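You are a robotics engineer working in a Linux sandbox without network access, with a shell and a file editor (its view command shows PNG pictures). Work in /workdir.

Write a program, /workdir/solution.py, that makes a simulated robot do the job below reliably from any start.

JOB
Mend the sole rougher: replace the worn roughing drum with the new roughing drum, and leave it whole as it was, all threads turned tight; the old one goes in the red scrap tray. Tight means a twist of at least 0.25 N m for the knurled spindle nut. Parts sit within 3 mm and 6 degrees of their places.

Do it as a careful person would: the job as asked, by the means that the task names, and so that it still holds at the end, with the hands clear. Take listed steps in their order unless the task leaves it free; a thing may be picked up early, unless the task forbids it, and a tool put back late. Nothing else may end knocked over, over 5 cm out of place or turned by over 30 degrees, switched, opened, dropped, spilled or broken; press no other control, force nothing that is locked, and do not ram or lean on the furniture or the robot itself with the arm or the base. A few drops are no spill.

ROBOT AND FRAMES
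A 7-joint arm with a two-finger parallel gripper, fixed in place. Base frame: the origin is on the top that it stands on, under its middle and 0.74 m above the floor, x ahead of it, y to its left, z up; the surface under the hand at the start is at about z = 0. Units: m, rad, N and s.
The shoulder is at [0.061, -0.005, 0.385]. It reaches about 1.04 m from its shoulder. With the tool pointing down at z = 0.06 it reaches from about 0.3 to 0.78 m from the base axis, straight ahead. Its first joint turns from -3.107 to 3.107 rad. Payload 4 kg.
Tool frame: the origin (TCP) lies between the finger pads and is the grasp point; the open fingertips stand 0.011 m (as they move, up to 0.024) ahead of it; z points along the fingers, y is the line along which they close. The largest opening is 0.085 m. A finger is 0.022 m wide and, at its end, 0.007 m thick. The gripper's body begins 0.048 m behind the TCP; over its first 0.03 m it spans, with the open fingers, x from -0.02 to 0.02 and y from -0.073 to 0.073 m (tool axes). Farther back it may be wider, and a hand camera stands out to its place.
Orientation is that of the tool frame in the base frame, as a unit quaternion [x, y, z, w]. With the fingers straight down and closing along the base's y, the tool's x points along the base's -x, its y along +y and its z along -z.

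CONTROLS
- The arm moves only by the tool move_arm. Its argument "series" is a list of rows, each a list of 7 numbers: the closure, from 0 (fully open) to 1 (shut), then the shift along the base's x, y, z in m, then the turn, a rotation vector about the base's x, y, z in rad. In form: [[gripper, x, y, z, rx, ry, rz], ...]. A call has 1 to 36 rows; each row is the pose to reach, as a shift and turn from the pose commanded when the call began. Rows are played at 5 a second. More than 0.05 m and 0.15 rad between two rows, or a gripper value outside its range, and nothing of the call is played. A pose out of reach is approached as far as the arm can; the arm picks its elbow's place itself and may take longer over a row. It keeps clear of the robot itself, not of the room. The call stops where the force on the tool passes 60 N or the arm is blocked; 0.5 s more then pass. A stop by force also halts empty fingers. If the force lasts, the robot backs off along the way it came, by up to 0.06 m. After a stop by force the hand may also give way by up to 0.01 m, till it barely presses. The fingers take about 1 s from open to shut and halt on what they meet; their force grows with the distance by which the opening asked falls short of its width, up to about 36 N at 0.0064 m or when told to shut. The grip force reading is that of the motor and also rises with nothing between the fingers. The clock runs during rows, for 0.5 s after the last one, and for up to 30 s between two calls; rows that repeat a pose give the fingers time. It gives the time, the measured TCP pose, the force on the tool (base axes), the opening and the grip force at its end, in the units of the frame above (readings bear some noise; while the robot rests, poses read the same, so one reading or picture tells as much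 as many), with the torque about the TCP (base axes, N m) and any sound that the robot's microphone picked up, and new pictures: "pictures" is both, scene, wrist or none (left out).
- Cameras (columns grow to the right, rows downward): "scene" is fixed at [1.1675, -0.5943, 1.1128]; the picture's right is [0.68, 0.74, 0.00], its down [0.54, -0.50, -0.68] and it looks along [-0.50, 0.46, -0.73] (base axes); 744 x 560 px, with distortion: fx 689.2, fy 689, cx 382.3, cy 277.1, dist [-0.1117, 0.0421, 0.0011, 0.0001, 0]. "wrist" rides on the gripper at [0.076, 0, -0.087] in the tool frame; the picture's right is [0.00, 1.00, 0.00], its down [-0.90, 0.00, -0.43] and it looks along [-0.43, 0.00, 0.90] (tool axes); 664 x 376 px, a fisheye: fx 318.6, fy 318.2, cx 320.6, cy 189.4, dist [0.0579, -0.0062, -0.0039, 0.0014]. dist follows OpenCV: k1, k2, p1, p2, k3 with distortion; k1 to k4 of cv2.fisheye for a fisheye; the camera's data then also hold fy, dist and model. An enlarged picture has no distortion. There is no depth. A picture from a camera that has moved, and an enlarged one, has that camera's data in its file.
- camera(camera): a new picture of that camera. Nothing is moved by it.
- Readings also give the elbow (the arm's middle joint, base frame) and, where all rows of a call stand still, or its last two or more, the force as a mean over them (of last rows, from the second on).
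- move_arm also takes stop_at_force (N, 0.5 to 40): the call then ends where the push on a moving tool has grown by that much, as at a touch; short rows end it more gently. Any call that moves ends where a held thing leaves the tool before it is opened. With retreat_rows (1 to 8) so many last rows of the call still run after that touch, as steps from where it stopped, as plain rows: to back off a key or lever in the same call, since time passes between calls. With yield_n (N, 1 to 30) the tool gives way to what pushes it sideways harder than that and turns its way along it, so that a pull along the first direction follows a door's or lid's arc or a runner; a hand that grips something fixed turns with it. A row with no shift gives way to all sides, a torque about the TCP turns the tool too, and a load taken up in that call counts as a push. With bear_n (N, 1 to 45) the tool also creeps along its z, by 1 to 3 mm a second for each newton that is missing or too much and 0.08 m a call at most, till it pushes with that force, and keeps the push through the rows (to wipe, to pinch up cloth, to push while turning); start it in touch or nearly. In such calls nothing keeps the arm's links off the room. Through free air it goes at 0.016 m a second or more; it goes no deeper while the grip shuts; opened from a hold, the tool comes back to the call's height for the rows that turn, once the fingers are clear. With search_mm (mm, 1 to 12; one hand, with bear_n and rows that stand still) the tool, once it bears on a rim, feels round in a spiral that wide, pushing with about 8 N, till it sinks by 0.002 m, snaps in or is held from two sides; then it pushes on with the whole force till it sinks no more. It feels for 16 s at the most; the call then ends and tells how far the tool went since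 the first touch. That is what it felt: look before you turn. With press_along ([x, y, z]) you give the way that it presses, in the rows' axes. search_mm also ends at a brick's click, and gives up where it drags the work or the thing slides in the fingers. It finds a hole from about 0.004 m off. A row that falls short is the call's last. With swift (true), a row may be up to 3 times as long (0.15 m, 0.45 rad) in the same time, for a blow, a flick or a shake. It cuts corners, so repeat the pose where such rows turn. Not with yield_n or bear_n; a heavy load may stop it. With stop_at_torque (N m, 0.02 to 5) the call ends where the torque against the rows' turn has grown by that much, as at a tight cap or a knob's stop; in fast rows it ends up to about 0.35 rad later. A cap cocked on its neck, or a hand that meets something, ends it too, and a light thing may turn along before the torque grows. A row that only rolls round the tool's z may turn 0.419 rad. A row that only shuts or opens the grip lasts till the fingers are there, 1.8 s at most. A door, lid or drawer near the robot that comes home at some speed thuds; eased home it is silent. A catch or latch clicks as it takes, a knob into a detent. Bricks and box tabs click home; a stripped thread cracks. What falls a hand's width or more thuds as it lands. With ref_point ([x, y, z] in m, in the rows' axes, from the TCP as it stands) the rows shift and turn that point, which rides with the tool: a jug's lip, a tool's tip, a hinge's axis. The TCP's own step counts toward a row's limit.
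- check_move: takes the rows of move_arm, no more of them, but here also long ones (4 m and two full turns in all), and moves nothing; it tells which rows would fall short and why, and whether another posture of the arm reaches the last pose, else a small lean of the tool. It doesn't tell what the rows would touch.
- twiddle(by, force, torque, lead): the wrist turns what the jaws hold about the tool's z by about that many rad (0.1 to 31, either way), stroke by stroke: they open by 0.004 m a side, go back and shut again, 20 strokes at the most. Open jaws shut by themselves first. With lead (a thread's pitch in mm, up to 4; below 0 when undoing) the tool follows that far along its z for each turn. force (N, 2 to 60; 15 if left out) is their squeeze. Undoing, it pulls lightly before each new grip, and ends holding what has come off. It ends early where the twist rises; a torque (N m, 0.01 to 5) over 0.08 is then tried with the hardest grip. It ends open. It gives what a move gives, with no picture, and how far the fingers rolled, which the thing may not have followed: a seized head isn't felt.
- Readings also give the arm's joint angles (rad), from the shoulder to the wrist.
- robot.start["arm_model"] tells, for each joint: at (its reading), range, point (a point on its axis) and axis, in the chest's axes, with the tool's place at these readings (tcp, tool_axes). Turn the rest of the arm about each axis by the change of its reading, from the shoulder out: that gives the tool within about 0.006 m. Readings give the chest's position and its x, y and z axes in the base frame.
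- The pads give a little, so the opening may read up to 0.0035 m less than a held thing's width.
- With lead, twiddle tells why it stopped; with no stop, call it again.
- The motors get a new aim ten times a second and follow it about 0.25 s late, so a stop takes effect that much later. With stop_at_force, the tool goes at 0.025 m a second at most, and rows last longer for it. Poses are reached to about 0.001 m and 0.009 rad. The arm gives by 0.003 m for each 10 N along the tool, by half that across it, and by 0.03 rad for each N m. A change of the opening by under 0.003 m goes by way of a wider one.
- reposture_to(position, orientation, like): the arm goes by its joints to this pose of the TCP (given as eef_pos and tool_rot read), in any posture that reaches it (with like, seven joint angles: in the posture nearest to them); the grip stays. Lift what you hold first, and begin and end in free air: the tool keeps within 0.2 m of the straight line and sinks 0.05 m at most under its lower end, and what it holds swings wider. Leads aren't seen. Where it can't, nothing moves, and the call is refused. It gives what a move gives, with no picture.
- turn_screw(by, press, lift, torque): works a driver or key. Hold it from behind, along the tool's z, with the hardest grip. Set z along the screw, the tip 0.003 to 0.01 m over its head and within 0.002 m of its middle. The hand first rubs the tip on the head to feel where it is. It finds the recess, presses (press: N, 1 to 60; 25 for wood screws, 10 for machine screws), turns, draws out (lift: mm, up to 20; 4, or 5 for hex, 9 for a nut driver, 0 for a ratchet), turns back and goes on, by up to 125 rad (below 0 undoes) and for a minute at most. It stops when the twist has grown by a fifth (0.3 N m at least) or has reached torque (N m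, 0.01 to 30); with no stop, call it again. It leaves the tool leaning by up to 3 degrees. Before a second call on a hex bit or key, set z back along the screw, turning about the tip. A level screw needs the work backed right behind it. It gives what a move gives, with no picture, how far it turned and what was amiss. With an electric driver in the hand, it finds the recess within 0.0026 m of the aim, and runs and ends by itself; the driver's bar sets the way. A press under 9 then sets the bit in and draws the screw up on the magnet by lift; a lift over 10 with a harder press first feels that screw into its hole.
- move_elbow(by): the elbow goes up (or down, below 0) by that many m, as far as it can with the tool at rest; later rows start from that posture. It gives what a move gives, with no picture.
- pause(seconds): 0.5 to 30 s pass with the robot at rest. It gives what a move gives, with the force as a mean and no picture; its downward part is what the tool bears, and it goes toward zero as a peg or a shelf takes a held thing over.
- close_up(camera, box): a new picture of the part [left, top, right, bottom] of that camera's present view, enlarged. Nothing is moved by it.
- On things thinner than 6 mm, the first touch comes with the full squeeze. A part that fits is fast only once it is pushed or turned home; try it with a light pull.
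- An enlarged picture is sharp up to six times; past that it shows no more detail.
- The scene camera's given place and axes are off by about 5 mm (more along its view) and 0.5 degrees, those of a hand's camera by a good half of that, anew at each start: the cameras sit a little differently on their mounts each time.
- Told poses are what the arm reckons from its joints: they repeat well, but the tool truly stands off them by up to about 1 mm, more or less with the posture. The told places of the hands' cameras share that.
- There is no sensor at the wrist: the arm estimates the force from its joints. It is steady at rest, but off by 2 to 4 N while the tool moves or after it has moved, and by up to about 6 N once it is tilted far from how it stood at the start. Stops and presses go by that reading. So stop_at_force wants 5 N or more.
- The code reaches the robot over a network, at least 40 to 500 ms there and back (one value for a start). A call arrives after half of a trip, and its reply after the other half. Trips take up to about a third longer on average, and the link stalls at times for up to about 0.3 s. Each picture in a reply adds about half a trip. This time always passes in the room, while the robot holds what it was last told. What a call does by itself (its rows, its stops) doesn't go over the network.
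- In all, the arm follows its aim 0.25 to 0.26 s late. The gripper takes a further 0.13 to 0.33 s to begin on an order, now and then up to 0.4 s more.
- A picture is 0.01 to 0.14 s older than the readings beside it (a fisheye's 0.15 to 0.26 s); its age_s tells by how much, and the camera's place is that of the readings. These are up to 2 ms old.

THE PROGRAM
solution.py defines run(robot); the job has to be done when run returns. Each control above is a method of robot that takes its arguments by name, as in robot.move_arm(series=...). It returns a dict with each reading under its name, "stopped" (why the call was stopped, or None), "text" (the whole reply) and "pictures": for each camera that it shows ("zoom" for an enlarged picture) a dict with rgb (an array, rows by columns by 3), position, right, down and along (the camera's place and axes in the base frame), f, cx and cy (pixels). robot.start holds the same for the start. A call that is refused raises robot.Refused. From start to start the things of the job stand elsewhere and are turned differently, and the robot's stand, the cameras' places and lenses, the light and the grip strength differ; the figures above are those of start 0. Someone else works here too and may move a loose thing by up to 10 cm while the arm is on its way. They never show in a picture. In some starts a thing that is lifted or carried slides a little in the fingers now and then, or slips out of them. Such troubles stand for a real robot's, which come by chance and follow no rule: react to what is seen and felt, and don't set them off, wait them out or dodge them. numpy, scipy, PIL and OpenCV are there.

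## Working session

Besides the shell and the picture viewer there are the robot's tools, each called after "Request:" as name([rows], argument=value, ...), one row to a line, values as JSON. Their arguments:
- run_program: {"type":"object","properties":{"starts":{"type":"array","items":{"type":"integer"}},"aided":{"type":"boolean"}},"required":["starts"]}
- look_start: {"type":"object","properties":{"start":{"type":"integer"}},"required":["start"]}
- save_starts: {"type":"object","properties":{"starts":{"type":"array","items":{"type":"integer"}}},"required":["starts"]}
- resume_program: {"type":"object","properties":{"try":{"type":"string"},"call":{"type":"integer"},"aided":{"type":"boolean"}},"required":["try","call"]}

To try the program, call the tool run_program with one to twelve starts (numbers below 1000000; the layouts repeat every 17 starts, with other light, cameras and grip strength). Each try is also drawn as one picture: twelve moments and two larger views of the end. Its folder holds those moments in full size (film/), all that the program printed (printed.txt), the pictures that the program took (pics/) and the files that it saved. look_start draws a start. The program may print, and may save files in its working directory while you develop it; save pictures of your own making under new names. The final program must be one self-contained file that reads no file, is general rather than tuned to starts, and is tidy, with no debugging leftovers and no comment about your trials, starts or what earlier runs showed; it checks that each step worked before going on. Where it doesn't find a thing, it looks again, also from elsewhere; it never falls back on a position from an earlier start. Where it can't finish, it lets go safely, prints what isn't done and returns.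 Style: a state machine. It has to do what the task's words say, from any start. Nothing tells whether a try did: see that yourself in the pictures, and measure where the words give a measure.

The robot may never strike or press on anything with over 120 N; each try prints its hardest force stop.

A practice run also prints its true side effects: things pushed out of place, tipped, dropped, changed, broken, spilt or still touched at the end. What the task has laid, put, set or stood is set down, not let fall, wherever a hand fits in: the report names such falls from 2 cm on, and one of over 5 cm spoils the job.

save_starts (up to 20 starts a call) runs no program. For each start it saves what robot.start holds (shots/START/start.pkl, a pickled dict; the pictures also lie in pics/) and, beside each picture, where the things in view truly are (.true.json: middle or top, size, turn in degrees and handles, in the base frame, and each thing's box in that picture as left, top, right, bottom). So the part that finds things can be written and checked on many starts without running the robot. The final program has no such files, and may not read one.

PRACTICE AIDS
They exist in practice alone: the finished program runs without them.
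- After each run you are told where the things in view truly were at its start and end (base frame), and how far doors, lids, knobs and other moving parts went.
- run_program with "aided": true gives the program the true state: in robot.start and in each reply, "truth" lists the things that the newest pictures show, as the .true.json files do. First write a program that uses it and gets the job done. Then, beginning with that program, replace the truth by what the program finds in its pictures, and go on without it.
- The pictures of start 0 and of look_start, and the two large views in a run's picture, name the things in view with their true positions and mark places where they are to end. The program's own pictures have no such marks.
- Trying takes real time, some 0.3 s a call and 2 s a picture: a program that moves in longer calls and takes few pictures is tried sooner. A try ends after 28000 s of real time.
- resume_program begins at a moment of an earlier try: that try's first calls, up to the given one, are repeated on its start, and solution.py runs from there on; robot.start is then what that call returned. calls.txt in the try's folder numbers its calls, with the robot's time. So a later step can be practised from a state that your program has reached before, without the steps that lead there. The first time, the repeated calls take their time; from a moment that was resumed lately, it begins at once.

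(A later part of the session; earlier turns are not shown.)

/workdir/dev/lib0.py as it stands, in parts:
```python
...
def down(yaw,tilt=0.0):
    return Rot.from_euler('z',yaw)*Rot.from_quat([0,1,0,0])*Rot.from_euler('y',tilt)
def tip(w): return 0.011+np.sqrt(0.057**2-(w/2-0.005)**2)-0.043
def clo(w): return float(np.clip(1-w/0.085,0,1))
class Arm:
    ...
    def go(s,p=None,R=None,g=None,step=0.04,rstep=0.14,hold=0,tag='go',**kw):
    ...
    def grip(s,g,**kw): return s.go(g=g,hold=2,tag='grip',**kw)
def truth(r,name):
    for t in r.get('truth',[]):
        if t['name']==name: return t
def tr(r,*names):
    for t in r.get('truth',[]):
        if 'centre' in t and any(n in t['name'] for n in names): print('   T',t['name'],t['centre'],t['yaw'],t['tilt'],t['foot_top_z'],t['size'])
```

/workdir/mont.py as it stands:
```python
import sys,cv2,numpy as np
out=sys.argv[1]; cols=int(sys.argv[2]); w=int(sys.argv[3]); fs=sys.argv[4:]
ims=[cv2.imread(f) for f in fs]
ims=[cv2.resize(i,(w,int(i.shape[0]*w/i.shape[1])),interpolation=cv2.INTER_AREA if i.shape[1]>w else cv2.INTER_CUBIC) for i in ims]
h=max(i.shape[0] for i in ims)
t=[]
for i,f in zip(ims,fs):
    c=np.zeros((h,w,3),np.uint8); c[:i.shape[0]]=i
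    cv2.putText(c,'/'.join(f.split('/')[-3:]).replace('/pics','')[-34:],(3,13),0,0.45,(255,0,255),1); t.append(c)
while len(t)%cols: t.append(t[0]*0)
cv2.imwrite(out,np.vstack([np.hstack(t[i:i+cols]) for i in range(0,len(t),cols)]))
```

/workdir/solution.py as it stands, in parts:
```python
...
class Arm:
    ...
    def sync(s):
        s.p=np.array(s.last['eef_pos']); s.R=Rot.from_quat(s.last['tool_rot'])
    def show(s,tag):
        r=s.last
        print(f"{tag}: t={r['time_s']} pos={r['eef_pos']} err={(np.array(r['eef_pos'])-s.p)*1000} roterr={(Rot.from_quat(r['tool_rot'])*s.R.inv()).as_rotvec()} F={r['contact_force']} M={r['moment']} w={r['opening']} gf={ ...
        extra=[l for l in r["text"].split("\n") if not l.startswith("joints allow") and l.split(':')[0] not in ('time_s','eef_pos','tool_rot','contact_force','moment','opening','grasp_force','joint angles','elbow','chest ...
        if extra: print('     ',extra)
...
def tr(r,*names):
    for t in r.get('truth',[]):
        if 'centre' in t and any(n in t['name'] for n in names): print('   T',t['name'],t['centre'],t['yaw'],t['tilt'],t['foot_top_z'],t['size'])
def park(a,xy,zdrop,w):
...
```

View /workdir/pics/m.png

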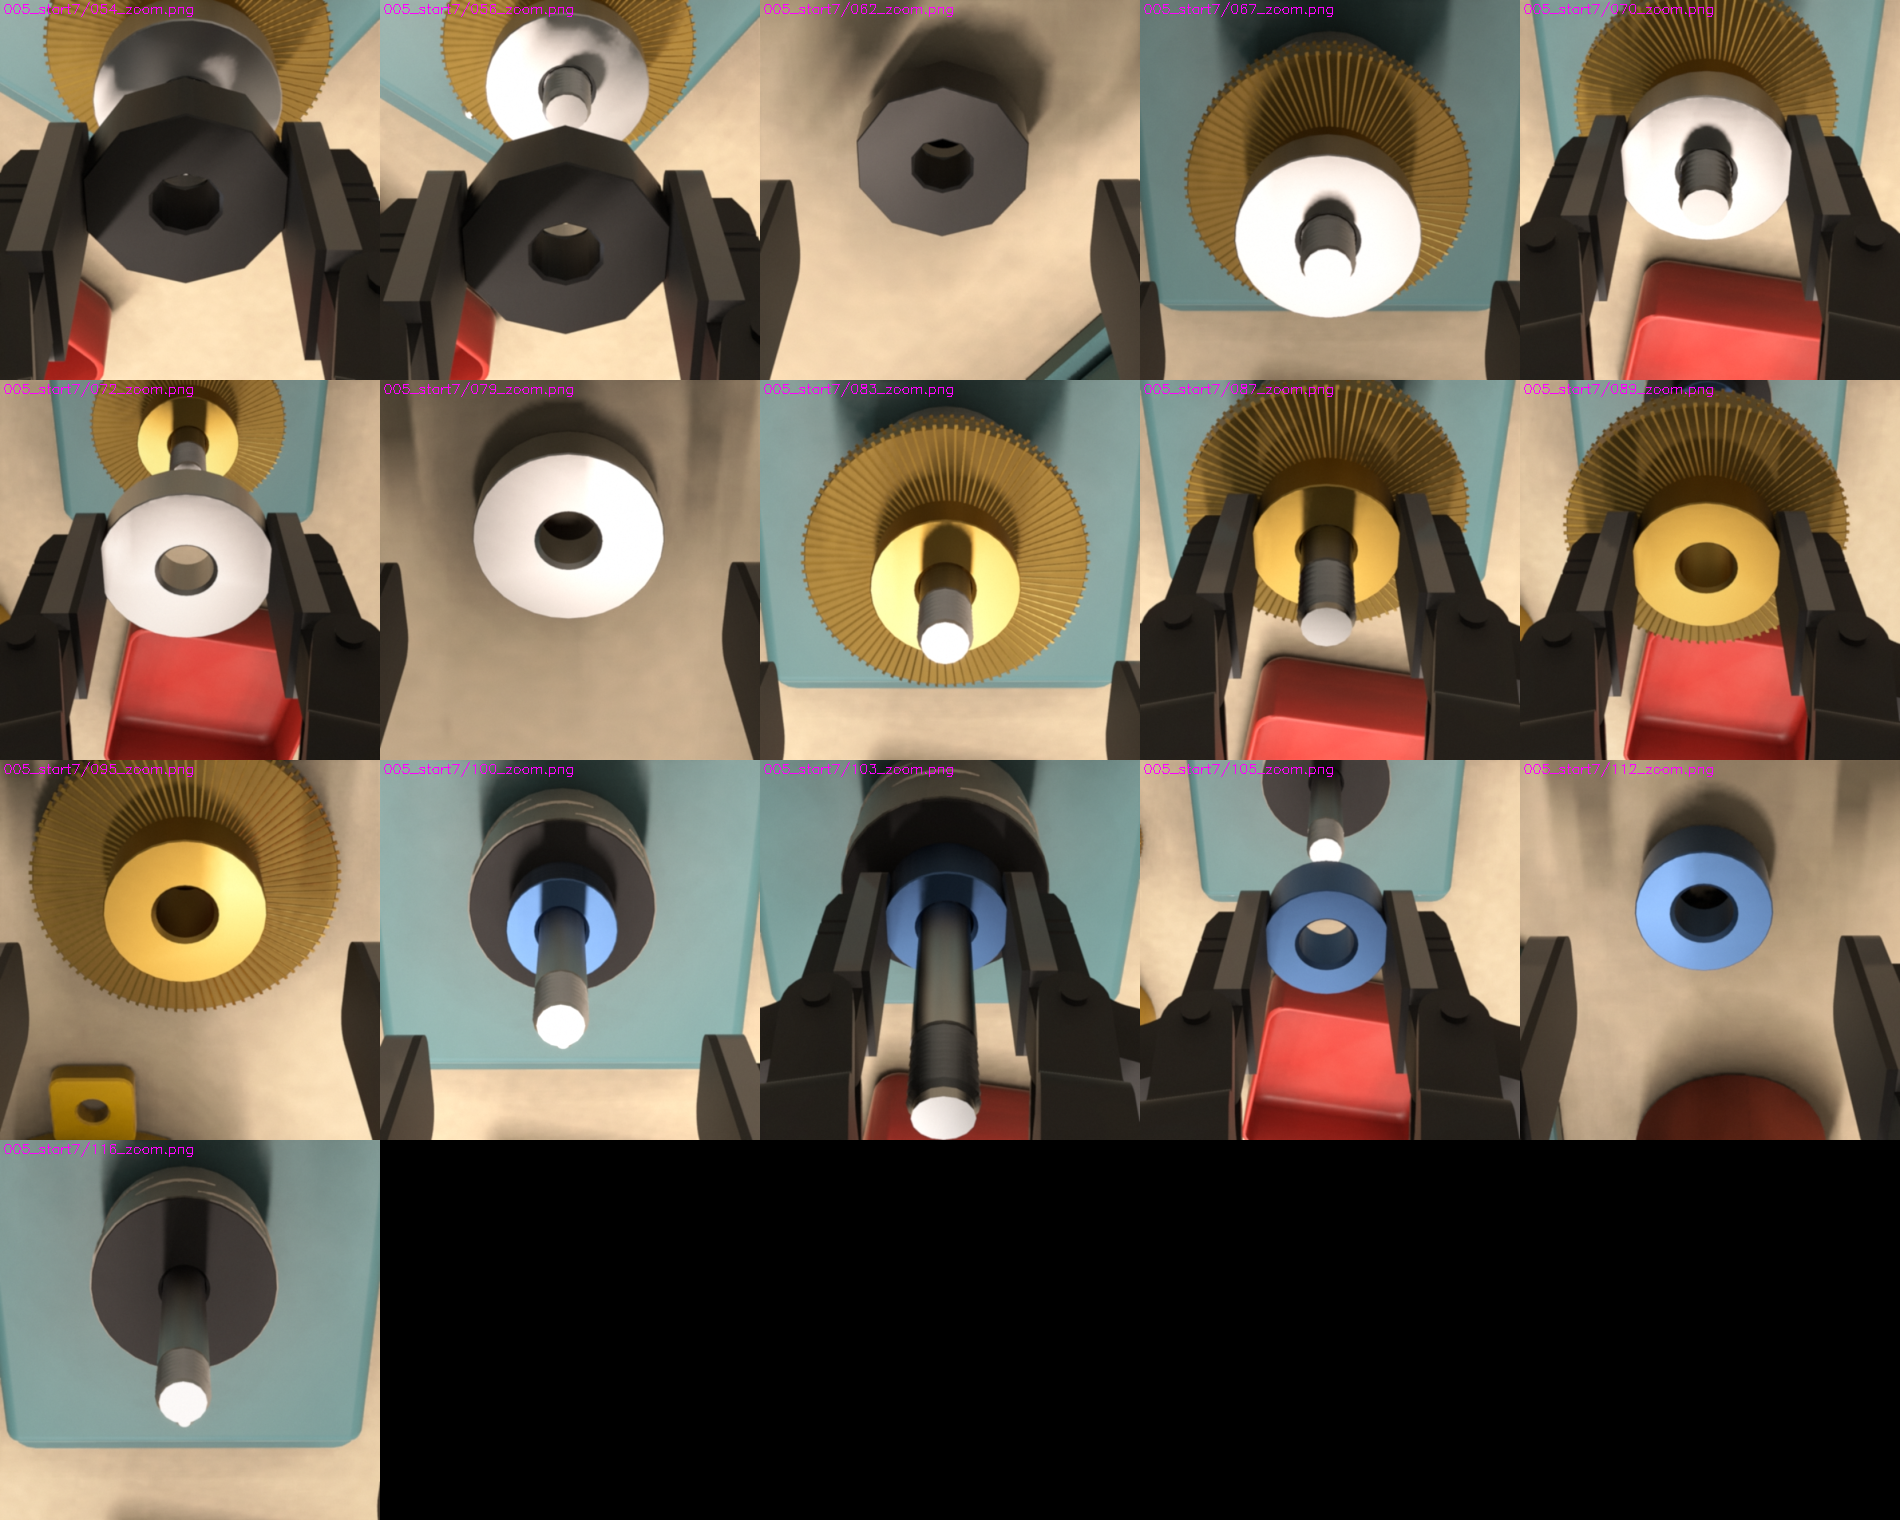

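```bash
cd /workdir; tail -3 runs/005_start7/calls.txt
cat > dev/e4.py <<'E'
def run(robot):
    a=Arm(robot,clo(0.07))
    c=np.array([0.42,-0.055])
    a.go([*c,0.2])
    T=np.radians(35)
    Y=np.pi*0.99
    a.go([*c,0.2],down(np.pi/2))
    a.go([*c,0.2],down(Y))
    R=down(Y,-T); print(R.as_matrix())
    if R.as_matrix()[2,0]<0: R=down(Y,T)
    z=R.as_matrix()[:,2]
    def at(p): return np.array(p)-0.008*z
    a.go(at([*c,0.18]),R,pictures='both'); robot.close_up(camera='wrist',box=[240,150,400,310])
    a.go(at([*c,0.064]),step=0.02,stop_at_force=8,pictures='both')
    a.grip(1,pictures='both'); robot.close_up(camera='wrist',box=[200,170,440,376])
    a.go(at([*c,0.19]),step=0.01,pictures='both'); tr(a.last,'worn')
    a.go(at([0.653,-0.039,0.19]))
    a.go(at([0.653,-0.039,0.04]))
    a.go(at([0.653,-0.039,0.02]),step=0.003,stop_at_force=6,pictures='both'); tr(a.last,'worn')
    a.grip(clo(0.065))
    a.go(at([0.653,-0.039,0.19]),pictures='wrist'); tr(a.last,'worn')
    n=[0.384,0.067]
    a.go(at([*n,0.19]),g=0,pictures='wrist'); tr(a.last,'new'); n=truth(a.last,'new roughing drum')['centre'][:2]
    a.go(at([*n,0.09]),pictures='wrist'); tr(a.last,'new'); n=truth(a.last,'new roughing drum')['centre'][:2]
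    robot.close_up(camera='wrist',box=[240,150,400,310])
    a.go(at([*n,0.022]),step=0.02,stop_at_force=8,pictures='both')
    a.grip(1)
    a.go(at([*n,0.19]),step=0.02,pictures='wrist'); tr(a.last,'new')
    a.go(at([*c,0.19]),step=0.02,pictures='wrist'); tr(a.last,'new')
    robot.close_up(camera='wrist',box=[200,170,440,376])
    for dx,dy in ((0.004,0),(0.003,0),(0,0.003),(0.002,0),(0,0.002),(0.001,0),(0,0)):
        a.go(at([c[0]+dx,c[1]+dy,0.168]),R,step=0.02)
        a.go(at([c[0]+dx,c[1]+dy,0.14]),step=0.003,stop_at_force=8,tag=f'try {dx} {dy}',pictures='wrist');tr(a.last,'new')
        a.go(a.p+[0,0,0.025],step=0.01)
    a.go(at([*c,0.168]),R,step=0.02)
    a.go(at([*c,0.058]),step=0.005,stop_at_force=8,pictures='wrist');tr(a.last,'new')
    a.grip(clo(0.07))
    a.go(at([*c,0.2]),pictures='wrist');tr(a.last,'new')
    a.go([*c,0.2],down(Y))
    for name,zb,ztip,w,xy in (('spindle spacer',0.078,0.003,0.03,[0.3,0.06]),('brass brush',0.092,0.015,0.036,[0.48,-0.2]),('clamp flange',0.116,0.002,0.042,[0.391,-0.2]),('knurled spindle nut',0.128,0.005,0.038,[0.321,-0.2])):
        a.go([*xy,0.2],down(Y),g=clo(w+0.02))
        a.go([*xy,0.1],pictures='wrist'); xy=truth(a.last,name)['centre'][:2]
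        h=ztip+tip(w)
        a.go([*xy,h],step=0.02,stop_at_force=8)
        a.grip(1)
        a.go([*xy,0.17+h],pictures='wrist'); tr(a.last,name)
        a.go([*c,0.17+h],pictures='wrist'); tr(a.last,name)
        robot.close_up(camera='wrist',box=[220,150,420,350])
        a.go([*c,0.145+h],step=0.01)
        a.go([*c,zb+h-0.004],step=0.004,stop_at_force=8,pictures='wrist'); tr(a.last,name)
        if 'nut' in name: break
        a.grip(clo(w+0.02))
        a.go([*c,0.2],pictures='wrist'); tr(a.last,name)
E
cat dev/lib0.py dev/e4.py > solution.py
```

```text
94 369.5 s close_up
95 372.9 s move_arm
96 376.1 s move_arm
```

Request:
resume_program(try="005_start7", call=95, aided=true)

```text
start 7: the program ran to its end; ended at 548 s after 90 calls; force stops 0; side effects: none; picture: runs/006_start7/film.png
truly, at the start (base frame, m): new roughing drum middle [0.384, 0.067, 0.018], turned 172.0 degrees; brass brush middle [0.42, -0.055, 0.104], turned 0.0 degrees; clamp flange middle [0.42, -0.055, 0.122], turned 0.0 degrees; spindle guard middle [0.42, -0.042, 0.107], turned 0.0 degrees; knurled spindle nut middle [0.42, -0.055, 0.137], turned 0.0 degrees; worn roughing drum middle [0.42, -0.055, 0.06], turned 0.0 degrees; red scrap tray top [0.653, -0.039, 0.004], turned 168.0 degrees
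truly, at the end (base frame, m): new roughing drum middle [0.384, 0.067, 0.018], turned 172.0 degrees; spindle spacer middle [0.3, 0.06, 0.007], turned 0.0 degrees; brass brush middle [0.48, -0.2, 0.012], turned 0.0 degrees; clamp flange middle [0.391, -0.2, 0.006], turned 0.0 degrees; spindle guard middle [0.621, -0.214, 0.073], turned 0.0 degrees; knurled spindle nut middle [0.321, -0.2, 0.009], turned 90.0 degrees; worn roughing drum middle [0.42, -0.055, 0.06], turned 0.0 degrees; red scrap tray top [0.653, -0.039, 0.004], turned 168.0 degrees
oterr=[ 0.4266 -0.315  -1.9121] F=[-0.4, -0.9, 3.9] M=[0.18, 0.12, 0.1] w=0.0616 gf=0.1 j7=2.71
      ['mean force: [-0.24, -0.98, 3.96]']
go: t=532.1 pos=[0.2792, 0.0844, 0.5098] err=[-140.8  139.4  309.8] roterr=[ 0.4266 -0.315  -1.9121] F=[-0.7, -0.6, 0.8] M=[0.06, -0.07, -0.09] w=0.0616 gf=0.0 j7=2.815
   T clamp flange [0.391, -0.2, 0.006] 0.0 0 [0.0, 0.012] [0.042, 0.04, 0.012]
go: t=534.5 pos=[0.1892, -0.0506, 0.5095] err=[-131.8  149.4  309.5] roterr=[ 0.424  -0.3148 -1.9135] F=[-0.5, -1.1, 1.3] M=[0.26, 0.13, -0.06] w=0.0583 gf=0.0 j7=3.056
      ['out of reach, approached as far as the arm can: row 5 (row 5: joint 3, 7 at its end (1 is at the shoulder); short by 0.013 m and 0.0 rad)']
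go: t=536.1 pos=[0.1894, -0.0503, 0.4093] err=[-131.6  149.7  309.3] roterr=[ 0.422  -0.3174 -1.9153] F=[-0.9, -2.3, 3.2] M=[0.54, 0.06, 0.15] w=0.0583 gf=0.0 j7=2.948
go: t=537.2 pos=[0.1895, -0.0503, 0.4041] err=[-131.5    149.7    375.846] roterr=[ 0.424  -0.3148 -1.9135] F=[0.1, -1.8, 3.2] M=[0.29, 0.07, 0.14] w=0.0583 gf=0.0 j7=2.939
      ["out of reach, approached as far as the arm can: row 1 (row 1: the arm would meet the robot's body; short by 0.012 m and 0.0 rad)"]
grip: t=539.4 pos=[0.1895, -0.0502, 0.4038] err=[-131.5    149.8    375.546] roterr=[ 0.424  -0.3148 -1.9135] F=[-0.2, -1.9, 3.1] M=[0.26, 0.04, 0.14] w=0.0 gf=27.3 j7=2.939
      ['mean force: [-0.14, -1.95, 3.18]']
go: t=541.2 pos=[0.1913, -0.0508, 0.5401] err=[-129.7    149.2    341.846] roterr=[ 0.4147 -0.3075 -1.9135] F=[0.2, -0.5, 0.3] M=[0.29, -0.17, -0.02] w=0.0 gf=27.6 j7=3.063
      ['out of reach, approached as far as the arm can: row 5 (row 5: joint 3, 6, 7 at its end (1 is at the shoulder); short by 0.034 m and 0.0 rad)']
   T knurled spindle nut [0.321, -0.2, 0.009] 90.0 0 [0.0, 0.018] [0.038, 0.036, 0.018]
go: t=543.2 pos=[0.2906, 0.0952, 0.5401] err=[-129.4    150.2    341.846] roterr=[ 0.4096 -0.312  -1.9148] F=[-2.1, -0.8, 2.2] M=[0.1, -0.26, 0.0] w=0.0 gf=27.1 j7=2.941
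   T knurled spindle nut [0.321, -0.2, 0.009] 90.0 0 [0.0, 0.018] [0.038, 0.036, 0.018]
go: t=545.2 pos=[0.2904, 0.0948, 0.5143] err=[-129.6    149.8    341.046] roterr=[ 0.4169 -0.3098 -1.9131] F=[0.5, -0.4, 3.4] M=[0.07, 0.28, 0.03] w=0.0 gf=26.8 j7=2.892
go: t=547.2 pos=[0.2906, 0.0946, 0.4934] err=[-129.4    149.6    341.146] roterr=[ 0.4146 -0.3098 -1.9133] F=[-1.3, -0.8, 2.1] M=[0.26, -0.09, 0.1] w=0.0 gf=26.7 j7=2.819
   T knurled spindle nut [0.321, -0.2, 0.009] 90.0 0 [0.0, 0.018] [0.038, 0.036, 0.018]
```

```bash
cd /workdir; head -24 runs/006_start7/printed.txt | cut -c1-260
```

```text
go: t=374.2 pos=[0.42, -0.0551, 0.2001] err=[ 0.  -0.1  0.1] roterr=[-0.    -0.002 -0.   ] F=[-0.5, -0.8, 0.0] M=[0.16, -0.16, -0.17] w=0.0708 gf=0.1 j7=2.196
go: t=377.5 pos=[0.4192, -0.0546, 0.2] err=[-0.8  0.4  0. ] roterr=[-0.0014 -0.0071 -0.3942] F=[0.2, -0.9, 1.1] M=[0.12, -0.14, 0.01] w=0.0708 gf=0.1 j7=3.058
      ['out of reach, approached as far as the arm can: row 10 (row 10: joint 6, 7 at its end (1 is at the shoulder); short by 0.001 m and 0.14 rad)']
go: t=378.4 pos=[0.4186, -0.0539, 0.1998] err=[-1.4  1.1 -0.2] roterr=[ 0.0022 -0.0071 -1.9264] F=[0.1, -0.6, 0.5] M=[0.09, -0.12, -0.01] w=0.0708 gf=0.0 j7=3.061
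      ['out of reach, approached as far as the arm can: row 1 (row 1: joint 6, 7 at its end (1 is at the shoulder); short by 0.001 m and 0.14 rad)']
[[ 0.8187 -0.0314 -0.5733]
 [-0.0257 -0.9995  0.018 ]
 [-0.5736  0.     -0.8192]]
go: t=380.2 pos=[0.4153, -0.0536, 0.1898] err=[-0.1137  1.2559  3.2468] roterr=[ 0.9887  0.0639 -1.6527] F=[0.6, -1.6, 2.5] M=[0.35, 0.19, 0.03] w=0.0708 gf=0.0 j7=2.829
      ['out of reach, approached as far as the arm can: row 5 (row 5: joint 4 at its end (1 is at the shoulder); short by 0.003 m and 0.14 rad)']
go: t=382.9 pos=[0.4162, -0.0539, 0.1793] err=[  0.7863   0.9559 108.7468] roterr=[ 0.9942  0.0686 -1.6595] F=[-0.7, -0.4, 2.7] M=[0.09, 0.16, -0.07] w=0.0708 gf=0.1 j7=2.724
      ['out of reach, approached as far as the arm can: row 1 (row 1: joint 4 at its end (1 is at the shoulder); short by 0.009 m and 0.0 rad)']
grip: t=385.8 pos=[0.4162, -0.0537, 0.1791] err=[  0.7863   1.1559 108.5468] roterr=[ 0.9942  0.0686 -1.6595] F=[-0.4, -0.9, 2.3] M=[0.2, 0.12, 0.03] w=0.0 gf=19.1 j7=2.724
      ['mean force: [-0.35, -0.87, 2.62]']
go: t=389.8 pos=[0.4164, -0.0542, 0.3058] err=[  0.9863   0.6559 109.2468] roterr=[ 0.9936  0.0716 -1.6573] F=[-0.2, -1.1, 2.4] M=[0.27, 0.06, -0.19] w=0.0 gf=18.5 j7=3.058
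   T worn roughing drum [0.42, -0.055, 0.06] 0.0 0 [0.042, 0.078] [0.053, 0.05, 0.036]
go: t=391.9 pos=[0.4902, -0.0496, 0.3057] err=[-158.2137  -10.7441  109.1468] roterr=[ 0.9939  0.0738 -1.6589] F=[0.9, -0.3, 2.8] M=[0.09, 0.18, -0.11] w=0.0 gf=18.2 j7=3.065
      ['out of reach, approached as far as the arm can: row 2 (row 2: joint 6, 7 at its end (1 is at the shoulder); short by 0.004 m and 0.0 rad)']
go: t=393.5 pos=[0.4897, -0.0482, 0.1554] err=[-158.7137   -9.3441  108.8468] roterr=[ 0.9918  0.0664 -1.66  ] F=[-0.6, -1.2, 2.1] M=[0.24, 0.08, -0.02] w=0.0 gf=18.6 j7=2.967
go: t=395.8 pos=[0.4902, -0.0491, 0.1357] err=[-158.2137  -10.2441  109.1468] roterr=[ 0.9937  0.0715 -1.6585] F=[-1.1, -1.0, 2.5] M=[0.25, 0.01, 0.01] w=0.0 gf=18.8 j7=2.967
   T worn roughing drum [0.42, -0.055, 0.06] 0.0 0 [0.042, 0.078] [0.053, 0.05, 0.036]
grip: t=398.5 pos=[0.4901, -0.049, 0.1355] err=[-158.3137  -10.1441  108.9468] roterr=[ 0.9933  0.0693 -1.6569] F=[-0.5, -0.4, 2.4] M=[0.2, 0.08, -0.02] w=0.0653 gf=0.0 j7=2.965
      ['mean force: [-0.66, -0.46, 2.77]']
go: t=400.6 pos=[0.49, -0.0492, 0.3051] err=[-158.4137  -10.3441  108.5468] roterr=[ 0.9968  0.0731 -1.6593] F=[-0.1, -1.6, 1.6] M=[0.22, 0.03, -0.01] w=0.0648 gf=0.1 j7=3.065
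```

```bash
cd /workdir; cat > dev/kin.py <<'E'
import pickle,numpy as np
from scipy.spatial.transform import Rotation as Rot
np.set_printoptions(precision=3,suppress=True,linewidth=200)
s=pickle.load(open('shots/0/start.pkl','rb')); m=s['arm_model']
def fk(q):
    R=np.eye(3); t=np.zeros(3); pts=[]
    for a,p,ax,qq in zip(m['at'],m['point'],m['axis'],q):
        p=np.array(p); pts.append(R@p+t)
        r=Rot.from_rotvec(np.array(ax)/np.linalg.norm(ax)*(qq-a)).as_matrix()
        t=R@(p-r@p)+t; R=R@r
    return R@m['tcp']+t+s['chest position'], R@np.array(m['tool_axes']).T, np.array(pts)
for q in ([0]*7,[0,.5,0,1.5,0,1.14,0],[0,.5,0,1.5,0,1.14,.5],[0,.5,0,1.5,.5,1.14,0],[.5,.5,0,1.5,0,1.14,0]):
    p,R,pts=fk(q); print(q,p); print(R)
print(fk([0]*7)[2])
for i in range(17):
    s2=pickle.load(open(f'shots/{i}/start.pkl','rb')); print(i,s2['joint angles'],s2['arm_model']['point'][0])
E
python3 dev/kin.py
```

```text
[0, 0, 0, 0, 0, 0, 0] [0.06  0.001 1.429]
[[-1.  0. -0.]
 [-0. -1. -0.]
 [-0. -0.  1.]]
[0, 0.5, 0, 1.5, 0, 1.14, 0] [0.548 0.001 0.314]
[[ 1.    -0.     0.002]
 [-0.    -1.    -0.   ]
 [ 0.002  0.    -1.   ]]
[0, 0.5, 0, 1.5, 0, 1.14, 0.5] [0.548 0.001 0.314]
[[ 0.878  0.479  0.002]
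 [ 0.479 -0.878 -0.   ]
 [ 0.001  0.001 -1.   ]]
[0, 0.5, 0, 1.5, 0.5, 1.14, 0] [ 0.562 -0.133  0.345]
[[ 0.979  0.199  0.048]
 [ 0.2   -0.878 -0.436]
 [-0.045  0.436 -0.899]]
[0.5, 0.5, 0, 1.5, 0, 1.14, 0] [0.488 0.235 0.314]
[[ 0.878  0.479  0.001]
 [ 0.479 -0.878  0.001]
 [ 0.002  0.    -1.   ]]
[[ 0.06   0.    -0.128]
 [ 0.06  -0.005 -0.   ]
 [ 0.06  -0.012  0.21 ]
 [ 0.06  -0.005  0.421]
 [ 0.06   0.001  0.629]
 [ 0.06   0.001  0.735]
 [ 0.06   0.001  0.903]]
0 [0.26, 0.312, 0.927, 1.618, -0.257, 1.34, -2.44] [0.06, 0.0, -0.1283]
1 [-0.675, 0.499, -1.134, 1.578, 0.459, 1.361, 2.632] [0.06, 0.0, -0.1283]
2 [0.093, 0.377, 0.73, 1.588, -0.262, 1.276, -2.464] [0.06, 0.0, -0.1283]
3 [0.4, 0.506, 0.752, 1.422, -0.347, 1.346, -2.777] [0.06, 0.0, -0.1283]
4 [-0.051, 0.599, -0.745, 1.405, 0.408, 1.293, 2.424] [0.06, 0.0, -0.1283]
5 [-1.611, 0.429, 0.07, 1.576, -0.031, 1.138, -1.454] [0.06, 0.0, -0.1283]
6 [-0.621, 0.745, -1.241, 1.478, 0.707, 1.419, 2.501] [0.06, 0.0, -0.1283]
7 [-0.407, 0.48, 0.393, 1.37, -0.183, 1.326, -2.339] [0.06, 0.0, -0.1283]
8 [2.234, -0.735, 1.513, 1.682, 0.737, 1.525, 2.36] [0.06, 0.0, -0.1283]
9 [0.141, 0.541, -0.576, 1.405, 0.297, 1.283, 2.403] [0.06, 0.0, -0.1283]
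10 [-0.262, 0.279, -0.901, 1.67, 0.227, 1.302, 2.461] [0.06, 0.0, -0.1283]
11 [-0.873, 0.271, 0.068, 1.503, -0.019, 1.37, -2.199] [0.06, 0.0, -0.1283]
12 [0.105, 0.56, -0.578, 1.454, 0.314, 1.22, 2.423] [0.06, 0.0, -0.1283]
13 [-0.056, 0.251, 0.59, 1.553, -0.141, 1.379, -2.485] [0.06, 0.0, -0.1283]
14 [0.241, 0.496, 0.843, 1.321, -0.365, 1.482, -2.569] [0.06, 0.0, -0.1283]
15 [2.053, -0.78, 1.386, 1.759, 0.763, 1.562, 2.395] [0.06, 0.0, -0.1283]
16 [0.354, 0.621, 0.838, 1.393, -0.461, 1.33, -2.644] [0.06, 0.0, -0.1283]
```

```bash
cd /workdir; cat > dev/lib1.py <<'E'
import numpy as np, time
from scipy.spatial.transform import Rotation as Rot
np.set_printoptions(precision=4,suppress=True,linewidth=200)
def wrap(a): return (a+np.pi)%(2*np.pi)-np.pi
def down(h,t=0.0):
    return Rot.from_euler('z',h)*Rot.from_quat([1,0,0,0])*Rot.from_euler('y',t)
def tip(w): return 0.011+np.sqrt(0.057**2-(w/2-0.005)**2)-0.043
def clo(w): return float(np.clip(1-w/0.085,0,1))
SH=np.array([0.06,0,0.385]);L1,L2,L3=0.4208,0.3144,0.3095
def ik(p,R):
    w=p-L3*R.as_matrix()[:,2]-SH; j1=np.arctan2(w[1],w[0])
    j4=np.arccos(np.clip((w@w-L1**2-L2**2)/(2*L1*L2),-1,1))
    j2=np.arctan2(np.hypot(w[0],w[1]),w[2])-np.arctan2(L2*np.sin(j4),L1+L2*np.cos(j4))
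    e=(Rot.from_euler('ZY',[j1,j2+j4]).inv()*R*Rot.from_euler('z',np.pi)).as_euler('ZYZ')
    return np.array([j1,j2,0,j4,-e[0],e[1],-e[2]])
class Arm:
    def __init__(s,robot,g=0.0):
        s.r=robot; s.last=robot.start; s.g=g; s.sync()
    def sync(s):
        s.p=np.array(s.last['eef_pos']); s.R=Rot.from_quat(s.last['tool_rot'])
    def show(s,tag):
        r=s.last
        print(f"{tag}: t={r['time_s']} pos={r['eef_pos']} err={np.round((np.array(r['eef_pos'])-s.p)*1000,1)} F={r['contact_force']} w={r['opening']} gf={r['grasp_force']} q={r['joint angles']}")
        extra=[l[:110] for l in r['text'].split('\n') if not l.startswith('joints allow') and l.split(':')[0] not in ('mean force','time_s','eef_pos','tool_rot','contact_force','moment','opening','grasp_force','joint angles','elbow','chest position','chest axes')]
        if extra: print('     ',extra)
        if 'out of reach' in r['text']: raise SystemExit
    def rep(s,p,R):
        s.p=np.array(p,float); s.R=R
        s.last=s.r.reposture_to(position=list(map(float,p)),orientation=list(R.as_quat()),like=list(ik(s.p,R))); s.show('rep'); print(ik(s.p,R))
    def go(s,p=None,R=None,g=None,step=0.04,rstep=0.14,hold=0,tag='go',**kw):
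        p=s.p if p is None else np.array(p,float); R=s.R if R is None else R
        if g is not None: s.g=g
        while True:
            d=p-s.p; rv=(R*s.R.inv()).as_rotvec()
            n=max(1,int(np.ceil(max(np.linalg.norm(d)/step,np.linalg.norm(rv)/rstep))))
            m=min(n,36-hold)
            rows=[[s.g,*(d*k/n),*(rv*k/n)] for k in range(1,m+1)]
            if m==n: rows+=[rows[-1]]*hold
            s.last=s.r.move_arm(series=[[float(v) for v in r] for r in rows],**kw)
            p0=s.p
            s.p=s.p+d*m/n; s.R=Rot.from_rotvec(rv*m/n)*s.R
            if m==n or s.last['stopped']: break
        if s.last['stopped']: s.p=p0+d*((s.last['eef_pos']-p0)@d)/(d@d+1e-12)
        s.show(tag)
        return s.last
    def grip(s,g,**kw): return s.go(g=g,hold=2,tag='grip',**kw)
def truth(r,name):
    for t in r.get('truth',[]):
        if t['name']==name: return t
def tr(r,*names):
    for t in r.get('truth',[]):
        if 'centre' in t and any(n in t['name'] for n in names): print('   T',t['name'],t['centre'],t['yaw'],t['tilt'],t['foot_top_z'])
E
cat > dev/e4.py <<'E'
def run(robot):
    a=Arm(robot,clo(0.07))
    c=np.array([0.42,-0.055])
    a.go([*c,0.3])
    a.rep([*c,0.3],down(0))
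    a.go([0.42,-0.12,0.25],down(-0.75),pictures='scene'); robot.close_up(camera='scene',box=[200,100,600,500])
    T=np.radians(35)
    R=down(np.pi/2,T); print(R.as_matrix())
    z=R.as_matrix()[:,2]
    def at(p): return np.array(p)-0.008*z
    a.go(at([*c,0.18]),R,pictures='both'); print(ik(a.p,R)); robot.close_up(camera='wrist',box=[240,150,400,310])
    a.go(at([*c,0.064]),step=0.02,stop_at_force=8,pictures='both')
    a.grip(1,pictures='both'); robot.close_up(camera='wrist',box=[200,170,440,376])
    a.go(at([*c,0.19]),step=0.01,pictures='both'); tr(a.last,'worn')
    a.go(at([0.653,-0.039,0.19]))
    a.go(at([0.653,-0.039,0.04]))
    a.go(at([0.653,-0.039,0.02]),step=0.003,stop_at_force=6,pictures='both'); tr(a.last,'worn')
    a.grip(clo(0.065))
    a.go(at([0.653,-0.039,0.19]),pictures='wrist'); tr(a.last,'worn')
    n=[0.384,0.067]
    R0=R; R=down(np.pi*0.9,T); z=R.as_matrix()[:,2]
    a.go(at([*n,0.19]),R,g=0,pictures='wrist'); tr(a.last,'new'); n=truth(a.last,'new roughing drum')['centre'][:2]
    a.go(at([*n,0.09]),pictures='wrist'); tr(a.last,'new'); n=truth(a.last,'new roughing drum')['centre'][:2]
    robot.close_up(camera='wrist',box=[240,150,400,310])
    a.go(at([*n,0.022]),step=0.02,stop_at_force=8,pictures='both')
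    a.grip(1)
    a.go(at([*n,0.19]),step=0.02,pictures='wrist'); tr(a.last,'new')
    R=R0; z=R.as_matrix()[:,2]
    a.go(at([*c,0.19]),R,step=0.02,pictures='wrist'); tr(a.last,'new')
    robot.close_up(camera='wrist',box=[200,170,440,376])
    for dx,dy in ((0,0),(0.001,0),(0.002,0),(0,0.002),(0.003,0),(0,0.003),(0.004,0)):
        a.go(at([c[0]+dx,c[1]+dy,0.168]),R,step=0.02)
        a.go(at([c[0]+dx,c[1]+dy,0.14]),step=0.003,stop_at_force=8,tag=f'try {dx} {dy}',pictures='wrist');tr(a.last,'new')
        a.go(a.p+[0,0,0.025],step=0.01)
    a.go(at([*c,0.168]),R,step=0.02)
    a.go(at([*c,0.058]),step=0.005,stop_at_force=8,pictures='wrist',tag='seat');tr(a.last,'new')
    a.grip(clo(0.07))
    a.go(at([*c,0.2]),pictures='wrist');tr(a.last,'new')
    Y=0
    a.go([*c,0.2],down(Y))
    for name,zb,ztip,w,xy in (('spindle spacer',0.078,0.003,0.03,[0.3,0.06]),('brass brush',0.092,0.015,0.036,[0.48,-0.2]),('clamp flange',0.116,0.002,0.042,[0.391,-0.2]),('knurled spindle nut',0.128,0.005,0.038,[0.321,-0.2])):
        a.go([*xy,0.2],down(np.pi/2 if 'spacer' not in name else -np.pi/2),g=clo(w+0.02))
        a.go([*xy,0.1],pictures='wrist'); xy=truth(a.last,name)['centre'][:2]
        h=ztip+tip(w)
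        a.go([*xy,h],step=0.02,stop_at_force=8)
        a.grip(1)
        a.go([*xy,0.17+h],pictures='wrist'); tr(a.last,name)
        a.go([*c,0.17+h],down(Y),pictures='wrist'); tr(a.last,name)
        robot.close_up(camera='wrist',box=[220,150,420,350])
        a.go([*c,0.145+h],step=0.01)
        a.go([*c,zb+h-0.004],step=0.004,stop_at_force=8,pictures='wrist',tag='seat'); tr(a.last,name)
        if 'nut' in name: break
        a.grip(clo(w+0.02))
        a.go([*c,0.2],pictures='wrist'); tr(a.last,name)
    for k in range(4):
        a.last=robot.twiddle(by=15,force=30,lead=1.75,torque=0.4); a.sync(); a.show('tw')
        r=robot.camera(camera='wrist'); tr(r,'nut')
        if a.last['stopped']: break
E
cat dev/lib1.py dev/e4.py > solution.py
```

```text
(no output)
```

Request:
resume_program(try="005_start7", call=95, aided=true)

```text
start 7: the program ran to its end; ended at 767 s after 97 calls; force stops 0; side effects: none; picture: runs/007_start7/film.png
truly, at the start (base frame, m): new roughing drum middle [0.384, 0.067, 0.018], turned 172.0 degrees; brass brush middle [0.42, -0.055, 0.104], turned 0.0 degrees; clamp flange middle [0.42, -0.055, 0.122], turned 0.0 degrees; spindle guard middle [0.42, -0.042, 0.107], turned 0.0 degrees; knurled spindle nut middle [0.42, -0.055, 0.137], turned 0.0 degrees; worn roughing drum middle [0.42, -0.055, 0.06], turned 0.0 degrees; red scrap tray top [0.653, -0.039, 0.004], turned 168.0 degrees
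truly, at the end (base frame, m): new roughing drum middle [0.42, -0.056, 0.06], turned 99.0 degrees; brass brush middle [0.419, -0.055, 0.104], turned -90.0 degrees; clamp flange middle [0.42, -0.055, 0.122], turned -90.0 degrees; spindle guard middle [0.621, -0.214, 0.073], turned 0.0 degrees; knurled spindle nut middle [0.42, -0.055, 0.137], turned -20.0 degrees; worn roughing drum middle [0.653, -0.039, 0.022], turned 0.0 degrees; red scrap tray top [0.653, -0.04, 0.004], turned 168.0 degrees; red scrap tray middle [0.653, -0.04, 0.02], turned 168.0 degrees; leaflet middle [0.444, 0.276, 0.133], turned 1.0 degrees
0.126, 0.438, 0.04, 2.079, -0.033, 0.62, 0.192]
   T clamp flange [0.42, -0.055, 0.122] -90.0 0 [0.116, 0.128]
go: t=559.4 pos=[0.3209, -0.2002, 0.2] err=[-0.1 -0.2  0. ] F=[2.3, 0.8, 1.4] w=0.058 gf=0.1 q=[-0.972, 0.426, -0.405, 2.173, 0.291, 0.592, 1.929]
go: t=560.8 pos=[0.3208, -0.1998, 0.1002] err=[-0.2  0.2  0.2] F=[-1.1, 0.2, 2.1] w=0.058 gf=0.1 q=[-0.796, 0.677, -0.185, 2.248, 0.471, 0.253, 1.761]
go: t=564.7 pos=[0.3209, -0.2004, 0.0285] err=[-0.1 -0.4  0.2] F=[-0.5, -1.8, 1.2] w=0.058 gf=0.1 q=[-0.668, 0.881, -0.012, 2.244, 0.522, 0.017, 1.709]
grip: t=566.7 pos=[0.3208, -0.2003, 0.0287] err=[-0.2 -0.3  0.4] F=[-0.5, -1.3, 1.1] w=0.036 gf=34.7 q=[-0.667, 0.881, -0.01, 2.246, 0.522, 0.016, 1.709]
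go: t=568.5 pos=[0.3206, -0.1997, 0.1995] err=[-0.4  0.3  1.2] F=[-0.9, -1.9, 1.0] w=0.036 gf=34.9 q=[-0.976, 0.428, -0.412, 2.175, 0.304, 0.592, 1.911]
   T knurled spindle nut [0.321, -0.199, 0.18] 90.0 0 [0.171, 0.189]
go: t=571.8 pos=[0.4202, -0.0548, 0.1982] err=[ 0.2  0.2 -0.1] F=[-0.3, -1.2, -0.1] w=0.036 gf=34.9 q=[-0.129, 0.45, 0.031, 2.073, -0.019, 0.623, 0.175]
   T knurled spindle nut [0.42, -0.055, 0.178] 0.0 0 [0.169, 0.187]
go: t=573.8 pos=[0.42, -0.0549, 0.1729] err=[ 0.   0.1 -0.4] F=[-0.3, -0.9, 1.4] w=0.036 gf=34.8 q=[-0.134, 0.506, 0.026, 2.096, -0.023, 0.543, 0.182]
seat: t=575.4 pos=[0.4201, -0.0554, 0.1672] err=[ 0.1 -0.4 -0. ] F=[0.3, -1.1, 2.1] w=0.036 gf=34.8 q=[-0.136, 0.52, 0.026, 2.105, -0.023, 0.518, 0.182]
      ['stopped in row 4: the force on the tool changed by as much as was asked; the commanded pose now lies on the ro']
   T knurled spindle nut [0.42, -0.055, 0.147] 0.0 0 [0.138, 0.156]
tw: t=641.1 pos=[0.4203, -0.0552, 0.1634] err=[0. 0. 0.] F=[1.1, -0.3, 0.4] w=0.0544 gf=0.0 q=[0.337, 0.602, 0.693, 2.135, -0.677, 0.628, -1.595]
      ['fingers rolled: 14.992', 'strokes: 6']
   T knurled spindle nut [0.42, -0.055, 0.143] -140.0 0 [0.134, 0.152]
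tw: t=707.9 pos=[0.42, -0.055, 0.1594] err=[0. 0. 0.] F=[0.7, -0.9, 2.2] w=0.0544 gf=0.0 q=[0.571, 0.777, 1.086, 2.147, -0.984, 0.843, -2.868]
      ['fingers rolled: 14.137', 'strokes: 6']
   T knurled spindle nut [0.42, -0.055, 0.139] 130.0 0 [0.13, 0.148]
tw: t=766.6 pos=[0.4201, -0.0552, 0.1566] err=[0. 0. 0.] F=[-0.7, -0.2, 1.3] w=0.0536 gf=0.1 q=[0.337, 0.62, 0.695, 2.142, -0.716, 0.613, -1.599]
      ['fingers rolled: 8.744', 'strokes: 5', 'stopped: the twist at the wrist rose to the torque asked for']
   T knurled spindle nut [0.42, -0.055, 0.137] -20.0 0 [0.128, 0.146]
```

```bash
cd /workdir; head -75 runs/007_start7/printed.txt | grep -v "stopped in row" | cut -c1-170 | sed 's/gf=[0-9.]* //' | awk 'NR<=34 || /^try|^seat|  T/'; python3 mont.py pics/m.png 4 480 $(ls runs/007_start7/pics/*{zoom,scene}.png | sort | sed -n '3,14p')
```

```text
go: t=374.7 pos=[0.4194, -0.0556, 0.2998] err=[-0.6 -0.6 -0.2] F=[-0.2, -1.2, -0.3] w=0.0708 q=[-1.052, 0.874, -1.618, 1.904, 0.892, 1.393, 2.337]
rep: t=381.9 pos=[0.4199, -0.0551, 0.3008] err=[-0.1 -0.1  0.8] F=[0.5, 0.0, 0.9] w=0.0708 q=[-0.187, 0.26, -0.038, 1.927, 0.012, 0.955, 0.147]
[-0.1516  0.2595  0.      1.9295 -0.      0.9526  0.1516]
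go: t=383.9 pos=[0.4201, -0.1206, 0.2499] err=[ 0.1 -0.6 -0.1] F=[-0.1, -0.5, 1.9] w=0.0708 q=[-0.185, 0.374, 0.19, 1.965, -0.101, 0.817, -0.318]
[[ 0.      1.      0.    ]
 [ 0.8192 -0.      0.5736]
 [ 0.5736 -0.     -0.8192]]
go: t=388.8 pos=[0.4205, -0.0599, 0.1867] err=[ 0.5 -0.3  0.1] F=[-1.5, -0.6, 1.7] w=0.0708 q=[-1.042, 0.829, -0.7, 1.89, -0.065, 0.845, 2.07]
[-0.5824  0.6916  0.      1.9061 -0.6042  1.0031  2.6034]
go: t=395.0 pos=[0.4203, -0.0601, 0.0706] err=[ 0.3 -0.5  0. ] F=[-0.8, -0.8, 1.0] w=0.0708 q=[-0.983, 1.082, -0.599, 1.89, 0.031, 0.614, 2.115]
grip: t=397.4 pos=[0.4199, -0.0599, 0.0709] err=[-0.1 -0.3  0.3] F=[-0.9, -0.3, 1.1] w=0.0528 q=[-0.983, 1.082, -0.599, 1.892, 0.031, 0.613, 2.115]
go: t=401.5 pos=[0.4199, -0.0597, 0.197] err=[-0.1 -0.1  0.4] F=[-1.8, -0.2, -1.7] w=0.0528 q=[-1.045, 0.812, -0.709, 1.878, -0.07, 0.88, 2.063]
   T worn roughing drum [0.42, -0.055, 0.186] 0.0 0 [0.168, 0.204]
go: t=403.8 pos=[0.6538, -0.0437, 0.1964] err=[ 0.8 -0.1 -0.2] F=[-1.8, -0.3, 1.4] w=0.0528 q=[-0.607, 1.115, -0.625, 1.038, -0.038, 1.248, 1.838]
go: t=405.6 pos=[0.6532, -0.0432, 0.0464] err=[ 0.2  0.4 -0.2] F=[-3.0, -0.5, -0.5] w=0.0528 q=[-0.593, 1.351, -0.586, 1.033, 0.009, 1.054, 1.943]
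go: t=407.8 pos=[0.6532, -0.0435, 0.0329] err=[ 0.2  0.1 -0. ] F=[-1.1, -1.1, 3.5] w=0.0528 q=[-0.592, 1.375, -0.583, 1.021, 0.012, 1.042, 1.951]
   T worn roughing drum [0.653, -0.039, 0.022] 0.0 0 [0.004, 0.04]
grip: t=409.7 pos=[0.6532, -0.0435, 0.0328] err=[ 0.2  0.1 -0.1] F=[-0.9, -0.8, 2.5] w=0.0653 q=[-0.592, 1.375, -0.583, 1.021, 0.012, 1.042, 1.951]
go: t=412.3 pos=[0.653, -0.0435, 0.1963] err=[ 0.   0.1 -0.3] F=[-2.1, 0.5, 0.5] w=0.0653 q=[-0.613, 1.115, -0.632, 1.045, -0.033, 1.243, 1.836]
   T worn roughing drum [0.653, -0.039, 0.022] 0.0 0 [0.004, 0.04]
go: t=415.0 pos=[0.3881, 0.0656, 0.1958] err=[-0.3  0.  -0.8] F=[2.0, -2.1, 0.6] w=0.0852 q=[-0.456, 0.953, -0.827, 1.644, 0.318, 1.326, 2.37]
   T new roughing drum [0.384, 0.067, 0.018] 172.0 0 [0.0, 0.036]
go: t=417.3 pos=[0.3881, 0.0653, 0.0968] err=[-0.3 -0.3  0.2] F=[-1.6, -0.9, 0.3] w=0.0852 q=[-0.412, 1.129, -0.735, 1.658, 0.424, 1.15, 2.361]
   T new roughing drum [0.384, 0.067, 0.018] 172.0 0 [0.0, 0.036]
go: t=421.3 pos=[0.3885, 0.0657, 0.0415] err=[ 0.1  0.1 -0. ] F=[-1.4, -1.2, 0.4] w=0.0852 q=[-0.384, 1.234, -0.686, 1.632, 0.476, 1.075, 2.361]
grip: t=423.8 pos=[0.3882, 0.0657, 0.0411] err=[-0.2  0.1 -0.4] F=[-0.4, -0.1, -0.3] w=0.0524 q=[-0.387, 1.239, -0.686, 1.628, 0.475, 1.077, 2.365]
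go: t=426.3 pos=[0.3886, 0.0653, 0.197] err=[ 0.2 -0.3  0.4] F=[-0.7, -2.0, -0.7] w=0.0524 q=[-0.459, 0.958, -0.836, 1.641, 0.323, 1.335, 2.36]
   T new roughing drum [0.384, 0.067, 0.174] 172.0 0 [0.156, 0.192]
go: t=429.2 pos=[0.4201, -0.06, 0.1969] err=[ 0.1 -0.4  0.3] F=[-2.3, -0.2, 0.0] w=0.0524 q=[-1.052, 0.812, -0.721, 1.883, -0.058, 0.869, 2.051]
   T new roughing drum [0.42, -0.056, 0.174] 100.0 0 [0.155, 0.192]
go: t=431.0 pos=[0.4201, -0.0595, 0.1743] err=[ 0.1  0.1 -0.3] F=[-1.8, -1.3, 1.6] w=0.0524 q=[-1.037, 0.859, -0.7, 1.894, -0.038, 0.819, 2.058]
try 0 0: t=433.8 pos=[0.4204, -0.0594, 0.1463] err=[ 0.4  0.2 -0.3] F=[-1.7, -0.1, 1.4] w=0.0524 q=[-1.021, 0.916, -0.675, 1.901, -0.014, 0.757, 2.068]
   T new roughing drum [0.42, -0.055, 0.123] 100.0 0 [0.105, 0.141]
go: t=435.4 pos=[0.4205, -0.0599, 0.1718] err=[ 0.5 -0.3  0.2] F=[-1.6, 0.5, -1.6] w=0.0524 q=[-1.031, 0.86, -0.689, 1.894, -0.044, 0.815, 2.066]
try 0.001 0: t=438.3 pos=[0.4208, -0.0594, 0.1665] err=[-0.2  0.2 -0. ] F=[-2.6, -0.3, 0.6] w=0.0524 q=[-1.026, 0.874, -0.686, 1.89, -0.038, 0.81, 2.065]
   T new roughing drum [0.421, -0.055, 0.143] 100.0 0 [0.125, 0.161]
try 0.002 0: t=442.8 pos=[0.4212, -0.0595, 0.1662] err=[-0.8  0.1 -0. ] F=[-2.9, 0.7, -1.3] w=0.0524 q=[-1.021, 0.88, -0.684, 1.88, -0.033, 0.824, 2.056]
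   T new roughing drum [0.421, -0.055, 0.143] 100.0 1 [0.125, 0.161]
try 0 0.002: t=448.1 pos=[0.4202, -0.0588, 0.1475] err=[ 0.2 -1.2  0.9] F=[-2.4, -4.9, 3.8] w=0.0524 q=[-1.023, 0.916, -0.677, 1.901, -0.014, 0.763, 2.07]
   T new roughing drum [0.42, -0.055, 0.124] 100.0 1 [0.106, 0.143]
try 0.003 0: t=453.4 pos=[0.4208, -0.0592, 0.147] err=[-2.2  0.4  0.4] F=[-5.1, -1.9, 2.2] w=0.0524 q=[-1.021, 0.923, -0.679, 1.89, -0.009, 0.773, 2.065]
   T new roughing drum [0.421, -0.055, 0.124] 100.0 1 [0.105, 0.143]
try 0 0.003: t=458.8 pos=[0.4201, -0.0587, 0.1519] err=[ 0.1 -2.1 -0. ] F=[-2.7, -4.4, -1.8] w=0.0524 q=[-1.028, 0.908, -0.688, 1.901, -0.01, 0.77, 2.056]
   T new roughing drum [0.42, -0.055, 0.129] 100.0 2 [0.11, 0.148]
try 0.004 0: t=464.2 pos=[0.4211, -0.0592, 0.1481] err=[-2.9  0.4  1.5] F=[-7.9, -2.5, 4.3] w=0.0524 q=[-1.023, 0.923, -0.684, 1.888, -0.002, 0.777, 2.053]
   T new roughing drum [0.421, -0.055, 0.125] 100.0 2 [0.106, 0.144]
seat: t=471.8 pos=[0.4201, -0.0593, 0.0836] err=[ 0.1  0.3 -0. ] F=[-1.4, -0.2, 1.8] w=0.0524 q=[-0.997, 1.063, -0.63, 1.892, 0.059, 0.641, 2.075]
   T new roughing drum [0.42, -0.055, 0.06] 100.0 1 [0.042, 0.079]
   T new roughing drum [0.42, -0.056, 0.06] 99.0 0 [0.042, 0.078]
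```

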